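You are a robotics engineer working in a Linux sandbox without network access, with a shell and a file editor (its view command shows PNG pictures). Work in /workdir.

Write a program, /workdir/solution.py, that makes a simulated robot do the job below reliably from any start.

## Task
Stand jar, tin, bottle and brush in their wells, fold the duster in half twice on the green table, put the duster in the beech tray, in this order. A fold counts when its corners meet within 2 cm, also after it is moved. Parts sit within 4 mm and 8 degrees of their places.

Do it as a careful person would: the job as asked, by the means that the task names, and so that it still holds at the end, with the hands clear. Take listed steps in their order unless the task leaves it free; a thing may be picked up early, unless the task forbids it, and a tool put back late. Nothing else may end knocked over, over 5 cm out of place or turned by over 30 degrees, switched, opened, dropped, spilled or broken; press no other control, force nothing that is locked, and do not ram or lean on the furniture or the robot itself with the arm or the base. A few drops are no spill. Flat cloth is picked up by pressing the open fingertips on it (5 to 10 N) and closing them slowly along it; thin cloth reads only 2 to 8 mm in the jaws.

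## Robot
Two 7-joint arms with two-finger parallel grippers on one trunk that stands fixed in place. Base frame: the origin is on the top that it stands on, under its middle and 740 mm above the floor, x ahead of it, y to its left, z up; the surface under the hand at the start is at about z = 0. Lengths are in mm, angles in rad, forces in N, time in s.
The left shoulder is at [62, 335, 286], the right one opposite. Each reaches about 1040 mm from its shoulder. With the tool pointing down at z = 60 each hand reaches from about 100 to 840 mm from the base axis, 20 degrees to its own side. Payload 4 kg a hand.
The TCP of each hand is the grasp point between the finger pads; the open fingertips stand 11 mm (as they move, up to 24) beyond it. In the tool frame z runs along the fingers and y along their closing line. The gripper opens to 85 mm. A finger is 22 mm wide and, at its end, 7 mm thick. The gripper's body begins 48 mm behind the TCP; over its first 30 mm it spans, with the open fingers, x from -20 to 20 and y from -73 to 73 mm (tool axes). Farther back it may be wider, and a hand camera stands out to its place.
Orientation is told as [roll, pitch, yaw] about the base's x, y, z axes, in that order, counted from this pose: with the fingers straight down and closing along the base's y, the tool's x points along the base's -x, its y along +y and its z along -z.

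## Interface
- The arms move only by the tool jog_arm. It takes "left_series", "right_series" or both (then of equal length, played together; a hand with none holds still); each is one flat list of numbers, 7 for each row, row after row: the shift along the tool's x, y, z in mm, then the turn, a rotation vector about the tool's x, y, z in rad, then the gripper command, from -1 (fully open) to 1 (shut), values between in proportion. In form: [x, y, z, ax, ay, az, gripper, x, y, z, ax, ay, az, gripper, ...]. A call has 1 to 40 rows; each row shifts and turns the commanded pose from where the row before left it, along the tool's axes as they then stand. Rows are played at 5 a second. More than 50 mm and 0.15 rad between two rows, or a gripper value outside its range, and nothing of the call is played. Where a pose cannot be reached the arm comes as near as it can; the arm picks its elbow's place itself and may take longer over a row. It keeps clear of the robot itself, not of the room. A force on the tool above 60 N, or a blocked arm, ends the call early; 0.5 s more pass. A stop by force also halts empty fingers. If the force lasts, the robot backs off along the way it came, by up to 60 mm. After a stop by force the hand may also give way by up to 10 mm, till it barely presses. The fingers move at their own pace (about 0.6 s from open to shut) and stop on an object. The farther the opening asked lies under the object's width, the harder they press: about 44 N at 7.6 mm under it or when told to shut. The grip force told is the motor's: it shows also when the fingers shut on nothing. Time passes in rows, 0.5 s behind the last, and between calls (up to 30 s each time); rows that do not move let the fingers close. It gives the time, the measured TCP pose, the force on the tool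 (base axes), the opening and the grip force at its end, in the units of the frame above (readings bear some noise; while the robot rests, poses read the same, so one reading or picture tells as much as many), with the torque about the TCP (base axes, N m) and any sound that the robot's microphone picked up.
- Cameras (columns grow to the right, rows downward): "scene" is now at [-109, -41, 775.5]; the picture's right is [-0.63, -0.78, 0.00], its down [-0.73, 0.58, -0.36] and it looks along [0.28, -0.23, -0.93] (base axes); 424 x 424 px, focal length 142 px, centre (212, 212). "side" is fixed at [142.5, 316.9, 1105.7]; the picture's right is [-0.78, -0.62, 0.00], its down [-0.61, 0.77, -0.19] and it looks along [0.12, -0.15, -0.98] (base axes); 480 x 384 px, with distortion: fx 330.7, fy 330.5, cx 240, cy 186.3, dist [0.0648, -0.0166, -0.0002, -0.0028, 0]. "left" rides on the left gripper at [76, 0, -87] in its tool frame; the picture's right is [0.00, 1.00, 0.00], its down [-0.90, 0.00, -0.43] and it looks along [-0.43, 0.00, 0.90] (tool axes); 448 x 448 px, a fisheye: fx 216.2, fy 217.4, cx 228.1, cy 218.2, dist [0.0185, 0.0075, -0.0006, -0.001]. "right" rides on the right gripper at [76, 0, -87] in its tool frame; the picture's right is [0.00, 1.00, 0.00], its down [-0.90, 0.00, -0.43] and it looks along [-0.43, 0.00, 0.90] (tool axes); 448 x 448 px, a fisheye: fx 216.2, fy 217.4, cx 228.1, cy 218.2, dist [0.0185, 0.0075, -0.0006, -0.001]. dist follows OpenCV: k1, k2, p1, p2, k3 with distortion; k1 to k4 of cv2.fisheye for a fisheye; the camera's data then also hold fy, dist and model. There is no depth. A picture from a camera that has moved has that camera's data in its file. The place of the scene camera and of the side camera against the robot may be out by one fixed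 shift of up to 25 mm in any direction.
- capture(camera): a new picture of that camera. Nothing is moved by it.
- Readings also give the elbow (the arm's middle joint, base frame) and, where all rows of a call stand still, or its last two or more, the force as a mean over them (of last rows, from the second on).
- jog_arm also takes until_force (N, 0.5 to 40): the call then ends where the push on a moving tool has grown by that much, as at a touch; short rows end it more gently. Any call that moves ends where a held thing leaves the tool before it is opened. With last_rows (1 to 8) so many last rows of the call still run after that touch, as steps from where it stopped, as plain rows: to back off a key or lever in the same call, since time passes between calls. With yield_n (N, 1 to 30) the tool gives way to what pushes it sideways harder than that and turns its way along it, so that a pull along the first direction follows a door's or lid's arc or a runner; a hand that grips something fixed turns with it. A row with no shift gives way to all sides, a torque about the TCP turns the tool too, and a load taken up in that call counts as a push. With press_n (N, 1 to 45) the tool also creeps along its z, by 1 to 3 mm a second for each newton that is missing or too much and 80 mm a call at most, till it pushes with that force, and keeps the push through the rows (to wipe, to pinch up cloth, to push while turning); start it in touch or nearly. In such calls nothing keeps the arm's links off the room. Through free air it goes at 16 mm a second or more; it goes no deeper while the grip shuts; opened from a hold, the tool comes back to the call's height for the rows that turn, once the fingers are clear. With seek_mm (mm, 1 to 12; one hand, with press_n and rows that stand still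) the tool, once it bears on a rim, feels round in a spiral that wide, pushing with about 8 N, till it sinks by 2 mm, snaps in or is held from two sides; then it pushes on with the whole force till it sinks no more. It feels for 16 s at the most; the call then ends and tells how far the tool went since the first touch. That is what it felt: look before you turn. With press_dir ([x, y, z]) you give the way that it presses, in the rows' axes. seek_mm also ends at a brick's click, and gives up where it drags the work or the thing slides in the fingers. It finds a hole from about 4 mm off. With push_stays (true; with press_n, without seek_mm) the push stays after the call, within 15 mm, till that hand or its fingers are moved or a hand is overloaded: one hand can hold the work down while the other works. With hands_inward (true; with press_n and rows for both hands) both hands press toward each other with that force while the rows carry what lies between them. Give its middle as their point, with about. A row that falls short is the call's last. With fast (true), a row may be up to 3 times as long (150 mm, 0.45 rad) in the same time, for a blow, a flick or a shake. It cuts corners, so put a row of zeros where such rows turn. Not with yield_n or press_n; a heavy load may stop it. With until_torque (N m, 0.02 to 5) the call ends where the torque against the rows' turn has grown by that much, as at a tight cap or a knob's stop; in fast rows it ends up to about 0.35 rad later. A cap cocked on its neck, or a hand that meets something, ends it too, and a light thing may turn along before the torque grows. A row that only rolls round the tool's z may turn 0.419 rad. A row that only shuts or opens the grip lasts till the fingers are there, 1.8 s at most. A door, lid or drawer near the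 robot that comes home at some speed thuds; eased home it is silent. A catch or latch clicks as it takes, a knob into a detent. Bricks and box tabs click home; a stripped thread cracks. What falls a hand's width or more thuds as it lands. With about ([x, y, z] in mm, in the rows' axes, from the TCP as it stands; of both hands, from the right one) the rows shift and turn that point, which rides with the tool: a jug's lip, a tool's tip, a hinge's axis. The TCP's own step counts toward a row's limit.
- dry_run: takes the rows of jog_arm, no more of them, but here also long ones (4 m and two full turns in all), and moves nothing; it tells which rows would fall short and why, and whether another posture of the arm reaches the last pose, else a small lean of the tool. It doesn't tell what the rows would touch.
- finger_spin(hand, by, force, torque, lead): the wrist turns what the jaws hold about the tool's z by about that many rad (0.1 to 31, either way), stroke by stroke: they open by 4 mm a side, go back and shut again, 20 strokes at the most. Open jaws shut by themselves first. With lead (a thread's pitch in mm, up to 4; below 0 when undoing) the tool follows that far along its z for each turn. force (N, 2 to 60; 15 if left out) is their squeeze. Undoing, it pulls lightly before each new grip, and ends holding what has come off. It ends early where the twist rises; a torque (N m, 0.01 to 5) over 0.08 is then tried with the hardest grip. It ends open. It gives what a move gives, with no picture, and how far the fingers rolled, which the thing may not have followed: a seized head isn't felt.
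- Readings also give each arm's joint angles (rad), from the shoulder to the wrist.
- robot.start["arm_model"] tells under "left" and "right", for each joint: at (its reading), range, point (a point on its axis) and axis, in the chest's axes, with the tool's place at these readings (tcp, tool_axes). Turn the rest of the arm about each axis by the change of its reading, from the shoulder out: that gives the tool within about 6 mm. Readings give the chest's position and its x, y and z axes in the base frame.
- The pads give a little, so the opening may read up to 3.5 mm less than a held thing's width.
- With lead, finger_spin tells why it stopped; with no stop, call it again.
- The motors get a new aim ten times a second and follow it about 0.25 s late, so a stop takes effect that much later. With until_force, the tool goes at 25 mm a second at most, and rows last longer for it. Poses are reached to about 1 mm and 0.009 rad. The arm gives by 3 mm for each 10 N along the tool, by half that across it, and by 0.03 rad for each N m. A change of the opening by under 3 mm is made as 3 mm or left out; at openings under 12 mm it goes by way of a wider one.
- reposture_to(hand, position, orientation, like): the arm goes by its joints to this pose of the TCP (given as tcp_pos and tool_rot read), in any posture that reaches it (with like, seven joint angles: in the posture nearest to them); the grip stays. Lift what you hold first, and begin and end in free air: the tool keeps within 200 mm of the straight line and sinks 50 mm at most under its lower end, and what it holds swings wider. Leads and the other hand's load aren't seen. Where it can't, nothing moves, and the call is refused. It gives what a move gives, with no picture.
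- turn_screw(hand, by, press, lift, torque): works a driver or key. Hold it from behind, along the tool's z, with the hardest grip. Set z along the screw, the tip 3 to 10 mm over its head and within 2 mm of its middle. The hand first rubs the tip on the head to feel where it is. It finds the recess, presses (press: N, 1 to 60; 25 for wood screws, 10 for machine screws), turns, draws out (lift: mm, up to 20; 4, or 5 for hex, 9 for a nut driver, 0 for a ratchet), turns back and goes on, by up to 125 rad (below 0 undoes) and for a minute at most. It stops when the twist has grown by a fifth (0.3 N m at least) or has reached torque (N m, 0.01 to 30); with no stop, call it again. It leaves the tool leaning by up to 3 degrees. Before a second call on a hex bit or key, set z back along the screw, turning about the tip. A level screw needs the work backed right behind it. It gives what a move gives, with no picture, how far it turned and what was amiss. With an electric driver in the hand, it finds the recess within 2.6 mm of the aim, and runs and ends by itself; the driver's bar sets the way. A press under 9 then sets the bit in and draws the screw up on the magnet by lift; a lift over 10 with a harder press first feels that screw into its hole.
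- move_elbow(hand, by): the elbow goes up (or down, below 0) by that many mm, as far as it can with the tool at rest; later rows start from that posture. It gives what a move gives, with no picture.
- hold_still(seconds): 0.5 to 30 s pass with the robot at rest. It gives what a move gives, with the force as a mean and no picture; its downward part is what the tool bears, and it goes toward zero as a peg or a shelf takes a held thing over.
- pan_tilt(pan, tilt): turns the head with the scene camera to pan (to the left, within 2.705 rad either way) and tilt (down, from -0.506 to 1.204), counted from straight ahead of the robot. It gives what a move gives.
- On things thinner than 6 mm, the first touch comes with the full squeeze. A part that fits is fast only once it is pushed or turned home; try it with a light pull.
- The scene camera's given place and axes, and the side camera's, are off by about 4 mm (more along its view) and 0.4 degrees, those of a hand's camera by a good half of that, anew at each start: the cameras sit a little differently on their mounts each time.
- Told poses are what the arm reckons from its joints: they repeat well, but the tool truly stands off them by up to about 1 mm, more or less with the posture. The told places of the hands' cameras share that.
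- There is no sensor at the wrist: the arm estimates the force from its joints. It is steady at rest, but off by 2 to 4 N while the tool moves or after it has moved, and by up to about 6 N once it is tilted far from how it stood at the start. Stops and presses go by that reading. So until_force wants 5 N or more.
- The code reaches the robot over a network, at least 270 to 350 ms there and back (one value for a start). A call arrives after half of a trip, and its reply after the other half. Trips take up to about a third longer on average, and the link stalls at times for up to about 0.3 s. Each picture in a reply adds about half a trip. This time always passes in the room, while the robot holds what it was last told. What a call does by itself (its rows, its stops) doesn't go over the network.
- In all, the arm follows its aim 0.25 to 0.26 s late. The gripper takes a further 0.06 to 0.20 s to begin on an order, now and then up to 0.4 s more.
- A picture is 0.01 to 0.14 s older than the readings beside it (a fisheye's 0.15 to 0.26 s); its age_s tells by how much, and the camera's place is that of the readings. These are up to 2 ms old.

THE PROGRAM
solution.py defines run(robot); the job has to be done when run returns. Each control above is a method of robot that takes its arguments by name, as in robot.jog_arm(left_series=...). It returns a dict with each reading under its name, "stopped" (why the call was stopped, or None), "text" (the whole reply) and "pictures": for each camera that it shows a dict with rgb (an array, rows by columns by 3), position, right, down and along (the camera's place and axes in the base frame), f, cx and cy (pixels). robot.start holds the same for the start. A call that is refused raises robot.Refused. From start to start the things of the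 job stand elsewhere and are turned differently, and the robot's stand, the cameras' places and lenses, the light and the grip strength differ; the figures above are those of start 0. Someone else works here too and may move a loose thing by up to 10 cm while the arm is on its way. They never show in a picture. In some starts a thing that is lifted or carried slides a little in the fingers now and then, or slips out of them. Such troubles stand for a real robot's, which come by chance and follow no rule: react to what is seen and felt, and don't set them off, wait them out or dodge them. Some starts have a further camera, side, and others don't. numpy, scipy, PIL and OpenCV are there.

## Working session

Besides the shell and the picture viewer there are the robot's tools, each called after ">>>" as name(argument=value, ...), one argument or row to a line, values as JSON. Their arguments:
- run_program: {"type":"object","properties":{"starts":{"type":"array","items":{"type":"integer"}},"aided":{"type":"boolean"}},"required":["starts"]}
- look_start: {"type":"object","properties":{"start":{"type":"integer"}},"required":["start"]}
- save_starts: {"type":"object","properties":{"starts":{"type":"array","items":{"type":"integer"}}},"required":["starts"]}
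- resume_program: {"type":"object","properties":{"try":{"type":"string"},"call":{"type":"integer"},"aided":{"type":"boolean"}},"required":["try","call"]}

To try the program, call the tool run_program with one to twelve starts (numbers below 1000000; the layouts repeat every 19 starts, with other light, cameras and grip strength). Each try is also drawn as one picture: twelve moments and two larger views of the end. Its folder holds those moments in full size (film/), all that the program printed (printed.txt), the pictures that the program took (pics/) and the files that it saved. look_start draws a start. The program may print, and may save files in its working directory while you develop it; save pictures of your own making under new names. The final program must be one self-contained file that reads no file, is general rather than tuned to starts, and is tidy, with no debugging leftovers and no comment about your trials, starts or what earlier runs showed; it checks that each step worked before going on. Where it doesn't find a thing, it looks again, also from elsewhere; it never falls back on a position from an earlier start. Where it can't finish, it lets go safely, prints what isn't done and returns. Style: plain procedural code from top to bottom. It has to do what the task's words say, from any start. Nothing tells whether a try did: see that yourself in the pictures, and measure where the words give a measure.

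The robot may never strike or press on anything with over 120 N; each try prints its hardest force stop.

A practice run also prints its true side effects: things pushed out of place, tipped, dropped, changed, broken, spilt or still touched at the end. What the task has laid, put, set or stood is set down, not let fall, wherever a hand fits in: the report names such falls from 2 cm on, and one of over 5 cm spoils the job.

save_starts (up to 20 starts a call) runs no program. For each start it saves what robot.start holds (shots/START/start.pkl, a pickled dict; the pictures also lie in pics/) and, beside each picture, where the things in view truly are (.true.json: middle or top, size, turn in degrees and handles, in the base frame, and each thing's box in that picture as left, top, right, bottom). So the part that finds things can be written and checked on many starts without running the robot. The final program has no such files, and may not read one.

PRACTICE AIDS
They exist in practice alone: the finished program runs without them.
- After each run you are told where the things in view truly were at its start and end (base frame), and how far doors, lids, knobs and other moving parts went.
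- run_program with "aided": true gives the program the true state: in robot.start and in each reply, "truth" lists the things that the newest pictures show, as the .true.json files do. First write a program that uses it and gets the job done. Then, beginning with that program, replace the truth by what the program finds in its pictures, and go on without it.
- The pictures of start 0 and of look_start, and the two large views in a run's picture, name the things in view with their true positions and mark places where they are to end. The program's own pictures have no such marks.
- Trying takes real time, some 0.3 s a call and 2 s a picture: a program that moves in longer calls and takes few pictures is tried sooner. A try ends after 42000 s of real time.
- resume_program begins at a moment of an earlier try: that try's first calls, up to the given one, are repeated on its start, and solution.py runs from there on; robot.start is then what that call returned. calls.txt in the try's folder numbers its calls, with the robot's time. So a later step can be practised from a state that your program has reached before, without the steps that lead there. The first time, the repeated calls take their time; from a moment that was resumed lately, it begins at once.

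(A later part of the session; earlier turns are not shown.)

```bash
cd /workdir; cat src/h_duster_moves.py
```

```text
# ---------------------------------------------------------------- handling the duster

PINCH_OPENING = 38.0
# The most that the jaws read on one pinched layer of cloth.
ONE_LAYER = 2.75
DICE = np.random.default_rng(0)
LEANS = np.arange(-1.2, 1.21, 0.1)
# The stations of the fingertips when hanging cloth is laid down. Its hem is dragged a little as soon as it touches, which
# draws its corners out. Each is: how far from the end, in hanging lengths and in drags, and the height in hanging lengths.
LAY_CURVE = np.array([(1.03, 1.15, 1.15), (1.0, 1.0, 1.01), (0.9, 0.78, 0.9), (0.79, 0.3, 0.79), (0.5, 0.07, 0.5), (0.2, 0, 0.21), (0, 0, 0)])


def reaching(hand, tips, facing, lean, way):
    """The poses with shut fingertips at `tips` that lean by `lean`, and along `way` as far as reach demands."""
    leans = lean[..., None, :] + way[..., None, :] * LEANS[:, None]
    costs = (strain(hand, tip_pose(tips[..., None, :], tool_axes(facing[..., None], leans))) + 0.4 * LEANS ** 2
             + 9 * (norm(leans) > 0.72 + tips[..., 2:] / 600))
    return tip_pose(tips, tool_axes(facing, lean + way * LEANS[np.argmin(costs, -1)][..., None]))


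def holding(hand, tips, facing, lean=np.zeros(3)):
    """The poses that hold cloth at `tips`."""
    return reaching(hand, tips, facing + 0 * tips[..., 0], lean, unit(at_height(tips - SHOULDER[hand])))


def pinching(hand, tips, facing, lean=np.zeros(3)):
    """The poses that pinch cloth under `tips`: they lean only so that both fingertips stay level."""
    return reaching(hand, at_height(tips, ground(tips)), facing, lean, heading(facing))


def tips_of(pose):
    return pose[0] + pose[1][..., 2] * tip_length(0.0)


def over(pose, height, opening):
    """A pinching pose with the fingers this far open and their lowest edges this much higher."""
    return tip_pose(tips_of(pose) + UP * (height + 11 * abs(pose[1][2, 0])), pose[1], opening)


def hand_cost(hand, poses):
    """How hard these poses are for one arm near the cloth; from 1 on they should not be tried."""
    points = in_base(poses, hand_hull(PINCH_OPENING)[::3])
    return (strain(hand, poses) + tight(room_gap(hand, poses), 10, 50) + 0.3 * norm(lean_of(poses[1])) ** 2
            + 0.02 * wrap(facing_of(poses[1]) - angle_of(poses[0] - SHOULDER[hand])) ** 2 + missed_cost(hand, poses)
            + tight(things_gap(points, ("duster", "board")), 8, 30)
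            + tight(things_gap(points, set(scene["solids"]) - {"board"}), -1, 2))


def solo_cost(hand, poses):
    """The same while the other arm is parked."""
    return hand_cost(hand, poses) + tight(arm_gap(hand, poses, scene["park"][OTHER[hand]]), 25, 80)


def pair_cost(poses):
    """The same for both arms together. The hands may come closer to each other than the links, whose places are less sure."""
    gaps = ball_gaps("left", poses["left"], poses["right"])
    links = np.minimum(gaps[..., :11, :].min((-1, -2)), gaps[..., :11].min((-1, -2)))
    return np.maximum(*(hand_cost(hand, poses[hand]) for hand in HANDS)) + tight(gaps.min((-1, -2)), -2, 25) + tight(links, 20, 90)


def footing_cost(poses, opening=PINCH_OPENING):
    """How badly the open fingertips stand at these poses: both should be on the table, and at one height."""
    tips = tips_of(poses)[..., None, :] + poses[1][..., None, :, 1] * np.linspace(-1, 1, 5)[:, None] * (opening / 2 + 7)
    heights = np.array([ground(tips, margin) for margin in (-10, 10)])
    return np.ptp(heights, axis=(0, -1)) / 6 + tight(-box_distance(tips, scene["table"]).max(-1), 0, 10)


def reach_cost(hand, points):
    """A rough and quick measure of how hard it is for a hand to work at these points."""
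    offset = at_height(points - SHOULDER[hand])
    return tight(norm(offset), 170, 330) + tight(-norm(offset), -860, -620) + tight(SIDE[hand] * angle_of(offset), -1.55, -1.2)


def lying_cost(points, stays=True):
    """How bad it is for cloth to lie at these points or, where it does not stay, to be dragged over them."""
    tall = np.min([box_distance(points, scene["solids"][name][0]) for name in ("holder", "tray")], 0)
    uneven = (0.5 * tight(-box_distance(points, scene["table"]), -15, 35)
              + 0.6 * np.minimum(tight(box_distance(points, scene["solids"]["board"][0]), -10, 20), 1.5))
    costs = tight(tall, 0, 35) + tight(feet_gap(points), -5, 30) + np.where(stays, uneven, np.minimum(uneven / 3, 0.4))
    return costs.max(-1) + costs.mean(-1)


def lanes(hang, drag, width, hands):
    """Free lanes in reach of the hands: the middles of their front ends, their directions and their costs."""
    ends = grid(scene["table"][0], 750, 20).reshape(-1, 3)
    ends = ends[(ends[:, 0] > 0) & (lying_cost(ends[:, None]) < 2.5) & (np.max([reach_cost(hand, ends) for hand in hands], 0) < 1.5)]
    backs = np.r_[np.linspace(-HEM, hang + 10, 7), hang + drag * np.array([0.4, 0.7, 1.0])]
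    back, aside = (a.ravel()[:, None] for a in np.meshgrid(backs, np.linspace(-width / 2, width / 2, 7)))
    ways = heading(scene["table"][1] + np.arange(36) * np.pi / 18)
    costs = np.array([lying_cost(ends[:, None] - way * back + across(way) * aside, back[:, 0] < hang + 11) for way in ways])
    return np.broadcast_to(ends, costs.shape + (3,)), np.broadcast_to(ways[:, None], costs.shape + (3,)), costs


def best_lanes(ends, ways, costs, each=5):
    """Keep a few cheap lanes of each direction that lie apart from each other."""
    rows, costs, kept = np.arange(len(costs)), costs.copy(), []
    for _ in range(each):
        columns = np.argmin(costs, 1)
        kept.append((ends[rows, columns], ways[rows, columns], costs[rows, columns]))
        costs[norm(ends - ends[rows, columns, None]) < 35] = np.inf
    ends, ways, costs = (np.concatenate(part) for part in zip(*kept))
    good = costs < costs.min() + 3
    return ends[good], ways[good], costs[good]


def laying_tips(ends, ways, hang, drag):
    """The stations of the fingertips on the lanes."""
    back = hang * LAY_CURVE[:, :1] + drag * LAY_CURVE[:, 1:2]
    return at_height(ends[..., None, :] - ways[..., None, :] * back, np.maximum(hang * LAY_CURVE[:, 2], 11.0))


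def holds(hand):
    return arm[hand, "opening"] < 1 and opening_of(hand) > 0.5


def step_aside(poses):
    """One hand is to wait aside while the other swings between its pose and its park. Gives that hand and where it waits."""
    ring = heading(np.arange(12) * np.pi / 6)
    shifts = np.concatenate([np.zeros((1, 3))] + [ring * far + UP * rise for far in (50, 100, 160) for rise in (0, 120)])
    options = []
    for hand in HANDS:
        other = OTHER[hand]
        sweep = from_polar(other, np.linspace(to_polar(other, poses[other]), to_polar(other, scene["park"][other]), 12))
        steps = shifted(poses[hand], shifts[:, None] * np.array([0.25, 0.6, 1.0])[:, None])
        steps = steps[0], np.broadcast_to(steps[1], steps[0].shape + (3,))
        costs = (pair_cost({hand: steps, other: poses[other]}).max(-1) + norm(shifts) / 400
                 + tight(arm_gap(hand, (steps[0][:, -1:], steps[1][:, -1:]), sweep).min(-1), 20, 110))
        options.append((costs.min(), hand, shifted(poses[hand], shifts[np.argmin(costs)])))
    return min(options, key=lambda option: option[0])[1:]


def approach(poses, opening):
    """Bring one hand, or both, to these poses over the cloth."""
    if len(poses) == 1:
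        (hand, pose), = poses.items()
        go(hand, pose, opening=opening)
        return
    hand, wait = step_aside(poses)
    for each, pose in ((hand, wait), (OTHER[hand], poses[OTHER[hand]])):
        (go if each == hand else travel)(each, pose, opening=opening)
        raise_elbow(each, 40)
    if not move(hand, poses[hand]):
        arm[hand, "missed"].append(poses[hand])
        raise Trouble("the hands cannot come so close to each other")


def part_hands():
    """Take two hands that have worked together out of each other's way."""
    hand, wait = step_aside({hand: pose_of(hand) for hand in HANDS})
    move(hand, wait)
    park(OTHER[hand])


def gather(poses, width, depth, pace=7.5):
    """Press the open fingertips on the cloth at these poses, shut them slowly and lift a little."""
    jog({hand: [over(pose, 30, width)] for hand, pose in poses.items()})
    levels = dict.fromkeys(poses, -depth)
    if not jog({hand: [over(pose, -depth, width)] for hand, pose in poses.items()}, pressing=True, until_force=14 + 2 * depth):
        for hand, pose in poses.items():
            if not move(hand, over(pose, -depth, width), until_force=6) and not arm["readings"]["stopped"]:
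                arm[hand, "missed"].append(pose)
                raise Trouble(f"the {hand} hand cannot reach the duster there")
            levels[hand] = max(pose_of(hand)[0][2] - over(pose, 0, width)[0][2] - 2, -depth)
    print("pressed", levels, [arm["readings"][hand + "_contact_force"][2] for hand in poses])  # DEBUG
    openings = [*np.arange(width, 0, -pace), 0.0, 0.0, 0.0]
    jog({hand: [over(pose, levels[hand] + 0.6 * (1 - opening / width), opening) for opening in openings] for hand, pose in poses.items()},
        dict.fromkeys(poses, openings), pressing=True)
    arm["shut"] = [opening_of(hand) for hand in poses]  # DEBUG
    jog({hand: [over(pose, levels[hand] + height, 0.0) for height in (4, 8, 25)] for hand, pose in poses.items()})
    print("lifted", [opening_of(hand) for hand in poses])  # DEBUG
    arm["lifted"] = [opening_of(hand) for hand in poses]  # DEBUG


def pinch(poses, width=PINCH_OPENING, depth=1.0, pace=7.5):
    """Bring one hand or both to the cloth and pick it up at these poses."""
    approach({hand: over(pose, 90, width) for hand, pose in poses.items()}, width)
    gather(poses, width, depth, pace)
    for hand in poses:
        if not holds(hand):
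            raise Trouble(f"the {hand} hand has not caught the duster")


def catch_both_layers(plan):
    """The first hand is to hold two layers. While its opening tells of only one, it pinches anew close by."""
    hand, width = plan["first"], plan["opening"]
    pose = plan["take"][hand]
    inward = unit(tips_of(plan["take"][OTHER[hand]]) - tips_of(pose))
    for bite, aside in ((-5.0, 0.0), (0.0, -5.0), (7.0, 5.0), (-7.0, 8.0)):
        if opening_of(hand) > ONE_LAYER:
            return
        print("again", hand, opening_of(hand), bite, aside)  # DEBUG
        arm["again"] = arm.get("again", []) + [opening_of(hand)]  # DEBUG
        move(hand, over(pose, 4, 0.0))
        jog({hand: [over(pose, height, width) for height in (4, 4, 4, 12)]}, {hand: [width] * 4})
        gather({hand: shifted(pose, inward * bite + across(inward) * aside)}, width, plan["depth"])
    if opening_of(hand) <= ONE_LAYER:
        raise Trouble("only the upper layer of the duster comes up")


def carry(paths, step):
    """Take the cloth through the hands' poses. If one of two hands loses it, the other goes on."""
    for _ in range(3):
        jog({hand: list(zip(*path)) for hand, path in paths.items()}, step=step)
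        if not any(holds(hand) for hand in paths):
            raise Trouble("the duster has slipped out of the fingers")
        misses = np.max([norm(path[0] - pose_of(hand)[0]) for hand, path in paths.items()], 0)
        if misses[-1] < 12:
            return
        print("carry", arm["readings"]["stopped"], misses.round())  # DEBUG
        ahead = min(np.argmin(misses) + 1, len(misses) - 1)
        if not arm["readings"]["stopped"]:
            for hand, path in paths.items():
                arm[hand, "missed"] += [(path[0][ahead], path[1][ahead])] * (f"{hand} hand out of reach" in arm["readings"]["text"])
        paths = {hand: (path[0][ahead:], path[1][ahead:]) for hand, path in paths.items()}


def let_go(hands, opening=30.0, ahead=np.zeros(3)):
    """Set the cloth down, open the fingers and draw them out of it, upward and a little ahead."""
    for _ in hands:
        heights = {hand: tips_of(pose_of(hand))[2] - ground(tips_of(pose_of(hand))) for hand in hands}
        if max(heights.values()) > 20:
            jog({hand: [shifted(pose_of(hand), UP * min(14 - heights[hand], 0))] for hand in hands}, until_force=8)
    for hand in hands:
        arm[hand, "opening"] = opening
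    jog({hand: [shifted(pose_of(hand), UP * rise + ahead * min(rise, 40)) for rise in (0, 0, 0, 8, 28, 60, 110)] for hand in hands})
    if len(hands) == 2:
        part_hands()


def expect_duster(middle):
    scene["solids"]["duster"] = (at_height(middle), 0.0, 250.0, 250.0), 60.0


def carry_alone(hand, body, path, height, step):
    """Peel the pinched cloth off the table toward its body, swing it over to a lane and lay it along the path."""
    shares = np.array([0.0, 0.2, 0.5, 0.8, 1.0])
    start = tips_of(pose_of(hand))
    carry({hand: holding(hand, at_height(start + (body - start) * shares[:, None], np.linspace(start[2], height, 5)),
                         facing_of(pose_of(hand)[1]))}, step)
    above_lane = holding(hand, at_height(tips_of(path)[0], height), facing_of(path[1][0]))
    travel(hand, above_lane, lowest=min(above_lane[0][2], pose_of(hand)[0][2]), step=step + 10)
    carry({hand: path}, step)


def pair_takes(points, inwards, style):
    """The ways to pinch at two points, from which the directions `inwards` lead toward each other.

    Each is: its cost, the index of the left hand's point, the hands' spins against those directions,
    how far the wrists lean apart, and the poses.
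    """
    takes = []
    close = norm(points[0] - points[1]).min() < 230
    for first, apart in itertools.product((0, 1), (0.0, 0.2) if close else (0.0,)):
        leans = -max(apart, style["tilt"]) * inwards[0], -apart * inwards[1]
        choices = [[(spin, pinching(hand, points[index], angle_of(inwards[index]) + spin, leans[index])) for spin in (0, np.pi)]
                   for hand, index in zip(HANDS, (first, 1 - first))]
        for left, right in itertools.product(*choices):
            poses = {"left": left[1], "right": right[1]}
            tilt = -np.sum(lean_of(poses[HANDS[first]][1]) * inwards[0], -1)
            cost = (pair_cost(poses) + sum(footing_cost(pose, style["opening"]) for pose in poses.values()) + apart
                    + 50 * style["tilt"] * np.maximum(style["tilt"] - 0.1 - tilt, 0) ** 2)
            takes.append((cost, first, (left[0], right[0]), max(apart, 0.4 * style["tilt"]), poses))
    return takes


def line_cost(middles, ways, style):
    """How hard it is to pinch in this style at both ends of these lines."""
    points = middles - ways * style["span"] / 2, middles + ways * style["span"] / 2
    return np.min([take[0] for take in pair_takes(points, (ways, -ways), style)], 0)


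def pair_lanes(style):
    """Good lanes for both hands to lay the cloth on in this style."""
    ends, ways, costs = lanes(style["hang"], style["drag"], style["width"], HANDS)
    for back in (0, style["hang"] + style["drag"]):
        sides = [ends - ways * back + across(ways) * sign * style["span"] / 2 for sign in (1, -1)]
        costs = costs + np.minimum(*(reach_cost("left", a) + reach_cost("right", b) for a, b in (sides, sides[::-1]))) / 2
    return best_lanes(ends, ways, costs + norm(ends - scene["solids"]["duster"][0][0]) / 3000)


def plan_pair(points, inwards, body, style, ends, ways, costs):
    """Plan to lift the cloth at two points, stretch it and lay it on one of the lanes.

    The cloth on the side `body` of the points is to trail behind them.
    """
    span, hang = style["span"], style["hang"]
    best = {"cost": np.inf}
    lay = laying_tips(ends, ways, hang, style["drag"])
    shares = np.linspace(0, 1, 6)[:-1, None]
    lead = ways[:, None] * style["lead"] * np.r_[0 * shares, np.linspace(0, 1, len(LAY_CURVE))[:, None]]
    top = at_height(np.mean(points, 0) + unit(body) * style["draw"], lay[0, 0, 2])
    arch = UP * 90 * (norm(lay[:, :1] - top) > 200)[..., None] * (shares > 0)
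    middles = np.concatenate([top + (lay[:, :1] - top) * shares + arch, lay], 1)
    for take_cost, first, spins, apart, poses in sorted(pair_takes(points, inwards, style), key=lambda take: take[0])[:4]:
        if take_cost > 4 or take_cost + costs.min() > best["cost"]:
            break
        line = unit(points[first] - points[1 - first])
        swings = wrap(angle_of(across(ways) * np.sign(across(line) @ body)) - angle_of(line))
        lines = heading(angle_of(line) + swings[:, None] * np.r_[shares[:, 0], np.ones(len(LAY_CURVE))])
        paths = {hand: holding(hand, middles + lines * SIDE[hand] * span / 2, angle_of(-lines * SIDE[hand]) + spin,
                               lines * SIDE[hand] * (apart + 0.1 * (span < 170)) + lead) for hand, spin in zip(HANDS, spins)}
        hem = (middles - UP * hang)[:, :5, None] + lines[:, :5, None] * np.linspace(-0.5, 0.5, 7)[:, None] * style["width"]
        total = (take_cost + costs + 1.5 * pair_cost(paths).max(-1) + 0.1 * np.abs(swings)
                 + sum(np.sum((lean_of(path[1][:, -1]) - lead[:, -1]) * ways, -1) ** 2 for path in paths.values())
                 + np.max(tight(things_gap(hem, ("duster", "board", "tray")), 0, 25) + tight(feet_gap(hem).min(-1), -10, 30), -1))
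        index = np.argmin(total)
        if total[index] < best["cost"]:
            best = dict(style, cost=total[index], take=poses, first=HANDS[first], middle=ends[index] - ways[index] * hang / 2, way=ways[index],
                        lines=lines[index], paths={hand: (path[0][index], path[1][index]) for hand, path in paths.items()})
    return best


def span_of(poses):
    return norm(tips_of(poses["left"]) - tips_of(poses["right"]))


def lift_and_lay(plan):
    """Pinch with both hands, lift the cloth until it hangs, stretch it until it is taut, and lay it on its lane."""
    def stations(first, last, span):
        slack = plan["lines"][first:last] * (plan["span"] - span) / 2
        return {hand: (path[0][first:last] - SIDE[hand] * slack, path[1][first:last]) for hand, path in plan["paths"].items()}

    print("pair", round(plan["cost"], 2), round(plan["span"]), [tips_of(plan["take"][hand]).round().tolist() for hand in HANDS], "->",  # DEBUG
          [tips_of(plan["paths"][hand])[-1].round().tolist() for hand in HANDS], plan["way"].round(2))  # DEBUG
    arm["plan"] = plan  # DEBUG
    pinch(plan["take"], plan["opening"], plan["depth"])
    if plan["tilt"]:
        catch_both_layers(plan)
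    span = min(span_of(plan["take"]), plan["span"])
    carry(stations(0, 1, span), plan["step"])
    if span < plan["span"] - 5:
        jog({hand: list(zip(*path)) for hand, path in stations(0, 1, plan["span"]).items()}, until_force=5)
        span = span_of({hand: pose_of(hand) for hand in HANDS}) - 6 * bool(arm["readings"]["stopped"])
        print("taut", round(span), arm["readings"]["stopped"], [(arm["readings"][hand + "_contact_force"], opening_of(hand)) for hand in HANDS])  # DEBUG
    carry(stations(1, 6, span), plan["step"])
    carry(stations(6, None, span), 22)
    expect_duster(plan["middle"])
    let_go(HANDS, plan["release"], plan["way"] * max(plan["lead"], 0))
```

```bash
cd /workdir; cat src/g_duster_sight.py; cat dev/harness.py
```

```text
# ---------------------------------------------------------------- seeing the duster

# The duster is a square with a white stripe along each edge; near each corner two stripes cross.
DUSTER, HEM = 312.0, 24.0
CROSSES_APART = DUSTER - 2 * HEM
STRIPE_ANGLES = np.radians(np.arange(0, 180, 5))


def slid(image, offset):
    """The image of a 2 mm grid, read at this offset from each of its points."""
    matrix = np.float32([[1, 0, offset[1] / 2], [0, 1, offset[0] / 2]])
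    return cv2.warpAffine(image, matrix, image.shape[::-1], flags=cv2.INTER_LINEAR | cv2.WARP_INVERSE_MAP)


def read_at(sight, image, points):
    """The values of one of the sight's images at these points."""
    return sample(image, (np.asarray(points) - sight["points"][0, 0])[..., 1::-1] / 2)


def stripes_of(rgb, blue):
    """For each direction, how surely each point lies on a white stripe with blue cloth beside it."""
    red = np.log(rgb[..., 0] + 6)
    warmth = red - np.log(rgb[..., 2] + 6)
    maps = []
    for way in heading(STRIPE_ANGLES):
        lines = [sum(slid(image, way * s) for s in (-4, 0, 4)) / 3 for image in (red, warmth, blue)]
        reds, warmths, blues = ([slid(line, across(way) * s) for s in (-10, 10)] for line in lines)
        maps.append(np.clip((lines[0] - np.maximum(*reds)) / 0.3, 0, 1) * np.maximum(*blues)
                    * np.clip((lines[1] - np.minimum(*warmths) - 0.1) / 0.2, 0, 1) * above(-lines[1], -0.25, 0.05))
    return np.array(maps, np.float32)


def follow_stripe(sight, ridges, point, angle):
    """Points along the stripe from this point on, in this direction, 4 mm apart."""
    turns, asides = (a.ravel() for a in np.meshgrid(np.radians([0, -5, 5, -10, 10, -15, 15]), [0, -1, 1]))
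    points, last_seen = [point], 0
    while len(points) - last_seen < 6 and len(points) < 85:
        ways = heading(angle + turns)
        steps = points[-1] + 4 * ways + across(ways) * asides[:, None]
        row, column = np.clip((steps - sight["points"][0, 0])[:, :2].T / 2, 0, len(sight["points"]) - 1)
        layer = np.round((angle + turns) / STRIPE_ANGLES[1]) % len(STRIPE_ANGLES)
        scores = ndimage.map_coordinates(ridges, [layer, row, column], order=1)
        best = np.argmax(scores - 0.25 * np.abs(turns) - 0.01 * np.abs(asides)) if scores.max() > 0.33 else 0
        points.append(steps[best])
        angle += turns[best] / 2
        if scores[best] > 0.33:
            last_seen = len(points) - 1
    return points[:last_seen + 1]


def straight_part(trace):
    """The longest part of a trace that keeps to one direction."""
    ways = unit(trace[4:] - trace[:-4])
    for count in range(min(len(ways), int(DUSTER / 4) - 2), 0, -1):
        for first in range(len(ways) - count + 1):
            part = trace[first:first + count + 4]
            if (ways[first:first + count] @ unit(part[-1] - part[0])).min() > 0.85:
                return part
    return trace


def traces_of(sight):
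    """The visible pieces of stripe, longest first, each as a row of points 4 mm apart."""
    ridges = np.array([cv2.GaussianBlur(layer, (0, 0), 1.3) for layer in sight["stripes"]])
    strength = ridges.max(0) * ndimage.binary_dilation(sight["mask"], iterations=3)
    unused, traces = np.ones_like(strength), []
    for _ in range(30):
        index = np.unravel_index(np.argmax(strength * unused), strength.shape)
        if strength[index] * unused[index] < 0.55:
            break
        angle = np.angle(np.sum(ridges[(slice(None), *index)] ** 2 * np.exp(2j * STRIPE_ANGLES))) / 2
        point = at_height(sight["points"][index])
        trace = follow_stripe(sight, ridges, point, angle + np.pi)[::-1] + follow_stripe(sight, ridges, point, angle)[1:]
        trace = straight_part(np.array(trace))
        if len(trace) > 10 and read_at(sight, unused, trace).mean() > 0.4 and read_at(sight, strength, trace).mean() > 0.55:
            traces.append(trace)
        for near in (point, *trace):
            cv2.circle(unused, tuple(int(v) for v in np.round((near - sight["points"][0, 0])[1::-1] / 2)), 4, 0, -1)
    return sorted(traces, key=len, reverse=True)


def crosses_of(sight):
    """The corners that lie open, best first: (score, the cross's place, the two directions of its long arms)."""
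    stripes, count = sight["stripes"], len(STRIPE_ANGLES)
    arms = []
    for index, way in enumerate(heading(np.r_[STRIPE_ANGLES, STRIPE_ANGLES + np.pi])):
        exact = stripes[index % count]
        loose = ndimage.maximum_filter(np.max([stripes[(index + turn_by) % count] for turn_by in (-2, 0, 2)], 0), 3)
        long_arm = (slid(loose, way * 30) + slid(loose, way * 44)) / 2
        arms.append((slid(exact, way * -14) + 0.02) * (slid(exact, way * 14) + 0.02) * (0.15 + 0.85 * long_arm)
                    * (1 - 0.8 * slid(exact, way * -36)))
    scores = np.array([(arms[index] * arms[(index + count // 2) % (2 * count)]) ** 0.25 for index in range(2 * count)])
    best, turns = scores.max(0) * sight["mask"], scores.argmax(0)
    crosses = []
    while best.max() > 0.5 and len(crosses) < 5:
        index = np.unravel_index(np.argmax(best), best.shape)
        distance = norm(sight["points"] - sight["points"][index])
        weights = np.maximum(best - 0.6 * best[index], 0) * (distance < 7)
        way = heading(turns[index] * np.pi / count)
        crosses.append((float(best[index]), at_height(np.tensordot(weights, sight["points"], 2) / weights.sum()),
                        np.array([way, across(way)])))
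        best = best * (distance > 18)
    return crosses


def read_duster(view, middle, z=3.0):
    """What a view shows of the duster: its outline, its stripes and its open corners. None if it is not there."""
    points = grid(middle, 320, 2, z)
    pixels = project(view, points)
    seen = sample(view["free"], pixels) > 0.9
    blue = (sample(view["blue"], pixels) * (seen & (box_distance(points, scene["table"]) < 80))).astype(np.float32)
    sight = {"points": points, "view": view, "stripes": stripes_of(sample(view["rgb"], pixels), blue)}
    disc = cv2.getStructuringElement(cv2.MORPH_ELLIPSE, (9, 9))
    mask = cv2.morphologyEx(cv2.medianBlur((blue > 0.5).astype(np.uint8), 3), cv2.MORPH_CLOSE, disc)
    sight["mask"] = mask = ndimage.binary_fill_holes(largest_part(mask))
    sight["area"] = 4.0 * mask.sum() / DUSTER ** 2
    if sight["area"] < 0.05:
        return None
    sight["whole"] = seen[ndimage.binary_dilation(mask, iterations=3)].all() and not (mask[[0, -1]].any() or mask[:, [0, -1]].any())
    sight["outline"] = at_height(points[mask & ~ndimage.binary_erosion(mask)])
    centre, size, degrees = cv2.minAreaRect(sight["outline"][:, :2].astype(np.float32))
    sight["box"] = at_height(centre), math.radians(degrees), *size
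    sight["crosses"], sight["traces"] = crosses_of(sight), traces_of(sight)
    return sight


def look_at_duster(distance=400.0, thickness=3.0):
    """Look straight down on all of the duster."""
    sight = None
    for attempt in range(4):
        middle = scene["solids"]["duster"][0][0]
        view = look_at(middle, distance + 40 * attempt)
        sight = read_duster(view, middle, thickness + ground(middle))
        if sight is None:
            find_duster(sweep_table(), scene["table"][0], 750)
            continue
        scene["solids"]["duster"] = sight["box"], 60.0
        if sight["whole"] and norm(sight["box"][0] - middle) < distance / 4:
            break
    if sight is None:
        raise Trouble("the duster cannot be made out")
    report(sight)  # DEBUG
    return sight


def extent(sight, start, way, breadth=30.0):
    """How far the duster reaches from a point along a direction."""
    lines = start + across(way) * np.linspace(-breadth / 2, breadth / 2, 7)[:, None, None] + way * np.arange(0.5, 330)[:, None]
    return read_at(sight, sight["mask"].astype(np.float32), lines).sum(-1).mean()


def stripe_at(sight, point, way, reach=20.0):
    """How far along `way` from the point a stripe runs across; NaN if none does."""
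    steps = np.arange(-reach, reach + 0.5)
    layers = (round(angle_of(across(way)) / STRIPE_ANGLES[1]) + np.arange(-3, 4)) % len(STRIPE_ANGLES)
    lines = point + across(way) * np.linspace(-10, 10, 5)[:, None, None] + way * steps[:, None]
    values = read_at(sight, sight["stripes"][layers].max(0), lines).mean(0)
    weights = np.maximum(values - 0.5 * values.max(), 0) * (np.abs(steps - steps[np.argmax(values)]) < 8)
    return weights @ steps / weights.sum() if values.max() > 0.35 else np.nan


def middle_lines(sight):
    """The middle lines that can be told from a straight edge of the spread duster.

    Each is: how far it is in doubt, its points on the two side stripes, and the way from the straight edge to it.
    """
    lines = []
    for (_, a, _), (_, b, _) in itertools.combinations(sight["crosses"], 2):
        if abs(norm(b - a) - CROSSES_APART) > 9:
            continue
        middle, along = (a + b) / 2, unit(b - a)
        inward = across(along) * np.sign(across(along) @ (sight["box"][0] - middle))
        places = middle + along * np.array([-70, 0, 70])[:, None] + inward * np.array([0, CROSSES_APART])[:, None, None]
        near, far = (np.array([stripe_at(sight, place, inward, 30) for place in row]) for row in places)
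        far[box_distance(places[1], scene["table"]) > -8] = 0
        points = np.array([a, b]) + inward * (CROSSES_APART / 2 + np.mean(near) / 2 + np.minimum(far[[0, 2], None], 0) / 4)
        if np.isnan(points).any():
            continue
        sides = np.array([stripe_at(sight, point, way) for point, way in zip(points, (-along, along))])
        points = points + np.array([-along, along]) * np.nan_to_num(sides)[:, None]
        hems = np.array([extent(sight, point, way) for point, way in zip(points, (-along, along))])
        doubts = [np.abs(near).max(), np.abs(far).max() / 2, abs(norm(b - a) - CROSSES_APART), abs(sides.sum()) / 2,
                  np.abs(hems - HEM).max() / 2]
        print("line", near.round(1), far.round(1), round(norm(b - a)), sides.round(1), hems.round(1))  # DEBUG
        if not np.isnan(doubts).any():
            lines.append((max(doubts), points, inward))
    return lines


def half_of(sight):
    """Measure the duster after one fold. None if it does not look like that."""
    middle, angle, length, width = sight["box"]
    if not (0.43 < sight["area"] < 0.6 and 295 < max(length, width) < 345 and 140 < min(length, width) < 195):
        return None
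    for inward in heading(angle + np.array([0, np.pi]) + np.pi / 2 * (length > width)):
        points = middle - inward * 54 + across(inward) * np.array([-90, 90])[:, None]
        points = points + inward * np.array([[stripe_at(sight, point, inward, 25)] for point in points])
        if not np.isnan(points).any():
            break
    else:
        return None
    base, along = points.mean(0), unit(points[1] - points[0])
    inward = -across(along)
    depths, hems = (np.array([extent(sight, base + along * s, way) for s in (-105, 0, 105)]) for way in (inward, -inward))
    ends = np.array([[extent(sight, base + inward * s, way) for way in (-along, along)] for s in (25, 100)])
    sides = np.array([[stripe_at(sight, base + inward * s + way * CROSSES_APART / 2, way) for way in (-along, along)] for s in (25, 100)])
    shifts = (ends[:, 1] - ends[:, 0]) / 2
    half = dict(inward=inward, hem=base + along * shifts[0] - inward * (hems[1] - 1.5),
                fold=base + along * shifts[1] + inward * depths[1], depths=depths, hems=hems, ends=ends, sides=sides)
    half["error"] = max(2 * np.abs(depths - (CROSSES_APART / 2 - 1)).max(), np.abs(ends.sum(1) - DUSTER).max())
    print("half", depths.round(1), hems.round(1), ends.round(1).tolist(), sides.round(1).tolist())  # DEBUG
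    return half


def quarter_of(sight):
    """Measure the duster after two folds. None if it does not look like that."""
    middle, angle, length, width = sight["box"]
    if not (0.19 < sight["area"] < 0.35 and 135 < min(length, width) and max(length, width) < 200):
        return None
    for first in heading(angle + np.arange(4) * np.pi / 2):
        ways = np.array([first, across(first)])
        points = middle + ways[:, None] * 54 + ways[::-1, None] * np.array([-40, 20])[:, None]
        offsets = np.array([[stripe_at(sight, point, way, 25) for point in pair] for pair, way in zip(points, ways)])
        if not np.isnan(offsets).any():
            break
    else:
        return None
    points = points + ways[:, None] * offsets[..., None]
    alongs = unit(points[:, 1] - points[:, 0])
    cross = points[0, 0] + alongs[0] * np.linalg.solve(alongs[:, :2].T, (points[1, 0] - points[0, 0])[:2])[0]
    ways = alongs[::-1]
    depths, hems = (np.array([[extent(sight, cross - side * s, sign * way, 20.0) for s in (0, 50, 100)] for way, side in zip(ways, alongs)])
                    for sign in (-1, 1))
    closed = -unit(ways.sum(0))
    reach = sight["outline"] @ closed
    quarter = dict(ways=ways, cross=cross, closed=closed, corner=sight["outline"][reach > reach.max() - 3].mean(0), depths=depths, hems=hems)
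    quarter["error"] = max(2 * np.abs(depths[:, 0] - CROSSES_APART / 2).max(), np.abs(hems[:, 0] - HEM).max())
    print("quarter", depths.round(1).tolist(), hems.round(1).tolist())  # DEBUG
    return quarter


# ================= development harness
import time, pickle, traceback
class Spy:
    def __init__(s,robot):
        s.r=robot; s.start=robot.start; s.Refused=robot.Refused; s.n=0; s.truth=robot.start.get('truth'); s.k=0; s.quiet=False; s.t0=time.time()
    def __getattr__(s,name):
        f=getattr(s.r,name)
        def g(**k):
            r=f(**k); s.n+=1
            if r.get('truth'): s.truth=r['truth']
            odd=[l for l in r['text'].split('\n') if not l.startswith(('left_','right_','chest','head','time','left joints','right joints','truth'))and l.strip() and 'as much as was asked' not in l and 'sank and bears' not in l]
            if name=='capture':
                s.k+=1
                if not s.quiet: print(f'   [{s.n}] picture v{s.k:03d} {k["camera"]}')
                pickle.dump(dict(picture=r['pictures'][k['camera']],camera=k['camera'],truth=r.get('truth'),readings={a:b for a,b in arm['readings'].items() if a not in('pictures','truth')},
                                 scene={a:b for a,b in scene.items() if 'views' not in a}),open(f'v{s.k:03d}.pkl','wb'))
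            elif odd and name!='dry_run': print(f'   [{s.n}] {name} t={r.get("time_s")}',[o[:200] for o in odd])
            return r
        return g
def truth(name):
    T=arm['robot'].truth; T=T['things'] if isinstance(T,dict) else T
    for t in T:
        if name in t['name'] and 'centre' in t: return t
def show(h):
    r=arm['readings']; print('   ',h,r[h+'_tcp_pos'],r[h+'_tool_rot'],'F',r[h+'_contact_force'],'open',r[h+'_opening'],'ff',r[h+'_finger_force'],r[h+'_joint angles'],'elbow off',round(float(norm(elbow_and_wrist(h,pose_of(h))[0]-r[h+'_elbow']))))
def clock(tag=''): print(f'   == {tag} call {arm["robot"].n} sim {arm["readings"]["time_s"]} wall {time.time()-arm["robot"].t0:.0f}')

import builtins
_log=open('log.txt','w')
def print(*a,**k):
    """everything goes to log.txt; only marked lines to the console"""
    builtins.print(*a,file=_log,flush=True)
    if a and isinstance(a[0],str) and a[0].startswith(('TROUBLE','Not ','!')): builtins.print(*a)
def resume(robot,run,k):
    """take up the scene of an earlier run's k-th picture"""
    spy=Spy(robot); arm['robot']=spy; note(robot.start)
    scene.update(pickle.load(open(f'/workdir/runs/{run}/v{k:03d}.pkl','rb'))['scene'])
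    for h in HANDS: arm[h,'opening'],arm[h,'load'],arm[h,'missed']=opening_of(h),NO_LOAD,[]
    return spy
def true_corners():
    t=truth('duster') if arm['robot'].truth else None
    return None if t is None else np.array(t['own_corners'])
def report(sight):
    C=true_corners(); k=arm['robot'].k
    print(f'sight v{k:03d} t={arm["readings"]["time_s"]:.0f} area {sight["area"]:.2f} whole {sight["whole"]}',[(round(c[0],2),c[1][:2].round().tolist()) for c in sight['crosses']])
    if C is not None: print('   true',C.round().tolist(),truth('duster')['lies_open'],'gaps',[round(float(norm(C[i]-C[j]))) for i in range(4) for j in range(i)])
    cv2.imwrite(f's{k:03d}.png',draw_sight(sight,C))
def draw_sight(sight,C=None):
    P=sight['points']; im=sample(sight['view']['rgb'],project(sight['view'],P)).clip(0,255).astype(np.uint8)[::-1,::-1,::-1].copy()
    px=lambda p:tuple(int(round(v)) for v in ((P[-1,-1]-p)[1::-1]/2))
    for p in sight['outline'][::3]: im[px(p)[::-1]]=(0,255,255)
    for k,t in enumerate(sight['traces'][:3]):
        if len(t)>20: cv2.polylines(im,[np.array([px(p) for p in t])],False,((0,160,0),(0,140,255),(0,0,0))[k],1); cv2.putText(im,str(4*len(t)-4),px(t[len(t)//2]),0,.35,(0,255,255))
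    for s,p,arms in sight['crosses']:
        for a in arms: cv2.line(im,px(p),px(p+a*16),(0,0,255),1)
        cv2.putText(im,f'{s:.1f}',px(p-arms.sum(0)*25),0,.35,(255,255,255))
    for q in (C if C is not None else []): cv2.circle(im,px(q),2,(255,0,255),-1)
    return im
# end of shared
def closeup(point,name,hands=HANDS,slant=0.0,side=None,dist=140,half=45):
    v=look_at(point,dist,list(hands),slant=slant,side=side); c=project(v,point); r=half*v['f']/norm(point-v['position'])
    g=np.stack(np.meshgrid(np.linspace(-r,r,300),np.linspace(-r,r,300)),-1)+c
    im=bgr8(sample(v['rgb'],g))
    C=true_corners()
    for q in (C if C is not None else []): cv2.circle(im,tuple(int(x) for x in (project(v,q)-c+r)/r*150),2,(255,0,255),-1)
    cv2.putText(im,name,(2,12),0,.45,(255,255,255)); arm.setdefault('crops',[]).append(im); save_crops(); return v
def bgr8(im): return np.clip(im,0,255).astype(np.uint8)[...,::-1].copy()
def save_crops(n=5):
    ims=list(arm['crops'])
    while len(ims)%n: ims.append(ims[0]*0)
    cv2.imwrite('/workdir/out/crops.png' if False else 'crops.png',np.vstack([np.hstack(ims[k:k+n]) for k in range(0,len(ims),n)]))

import json
def gaps():
    C=true_corners(); return [] if C is None else [round(float(norm(C[i]-C[j]))) for i in range(4) for j in range(i)]
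def shot(tag,cam,point,half=170,n=5):
    v=capture(cam); c=project(v,point); r=half*v['f']/norm(point-v['position'])
    g=np.stack(np.meshgrid(np.linspace(-r,r,300),np.linspace(-r,r,300)),-1)
    flip=-1 if v['axes'][2,1]>0 else 1
    im=bgr8(sample(v['rgb'],flip*g+c))
    cv2.putText(im,tag,(2,12),0,.45,(0,255,255)); arm.setdefault('crops',[]).append(im); save_crops(n)
def rel(tag,way,look=True):
    if look: capture('scene')
    C=true_corners(); m=C.mean(0); a=across(way)
    print('!',tag,' '.join(f'({(c-m)@way:.0f},{(c-m)@a:.0f},z{c[2]:.0f})' for c in C),[opening_of(h) for h in HANDS])
def plain(x):
    if isinstance(x,dict): return {k:plain(v) for k,v in x.items() if k not in('paths','take','path','lines')}
    return np.round(x,3).tolist() if isinstance(x,(np.ndarray,np.floating)) else x
OUT=[]; CAP=1300
class Enough(BaseException): pass
def record(stage,sight,m,smoothed=False):
    if stage==0 and arm['readings']['time_s']>CAP: raise Enough
    C=true_corners(); p=arm.get('plan') or {}
    d=dict(stage=stage,v=arm['robot'].k,call=arm['robot'].n,t=arm['readings']['time_s'],area=sight['area'],smoothed=smoothed,C=None if C is None else C.tolist(),m=plain(m),plan=plain(p),lifted=arm.get('lifted'),shut=arm.get('shut'),tray=bool(ground(sight['box'][0])==TRAY_FLOOR))
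    if 'paths' in p: d['leans']=[lean_of(p['paths'][h][1][-1]).round(2).tolist() for h in HANDS]; d['swing']=float(wrap(angle_of(p['lines'][-1])-angle_of(p['lines'][0]))); d['takeleans']=[lean_of(p['take'][h][1]).round(2).tolist() for h in HANDS]
    open('rec.jsonl','a').write(json.dumps(d,default=float)+'\n')
    g=gaps()
    if g and stage!=0: OUT.append(f'F{d["t"]:.0f}' if stage=='flat' else ('x' if m is None else 'h' if 'fold' in m else 't' if d['tray'] else 'q')+str(sorted(g)[1] if stage==1 else max(g)))
def held(tag,hand,way):
    if arm['robot'].truth:
        capture('scene'); C=true_corners()
        if C is not None:
            C=C-tips_of(pose_of(hand)); a=across(way)
            print(tag,' '.join(f'({c@way:.0f},{c@a:.0f},{c[2]:.0f})' for c in C),opening_of(hand))
```

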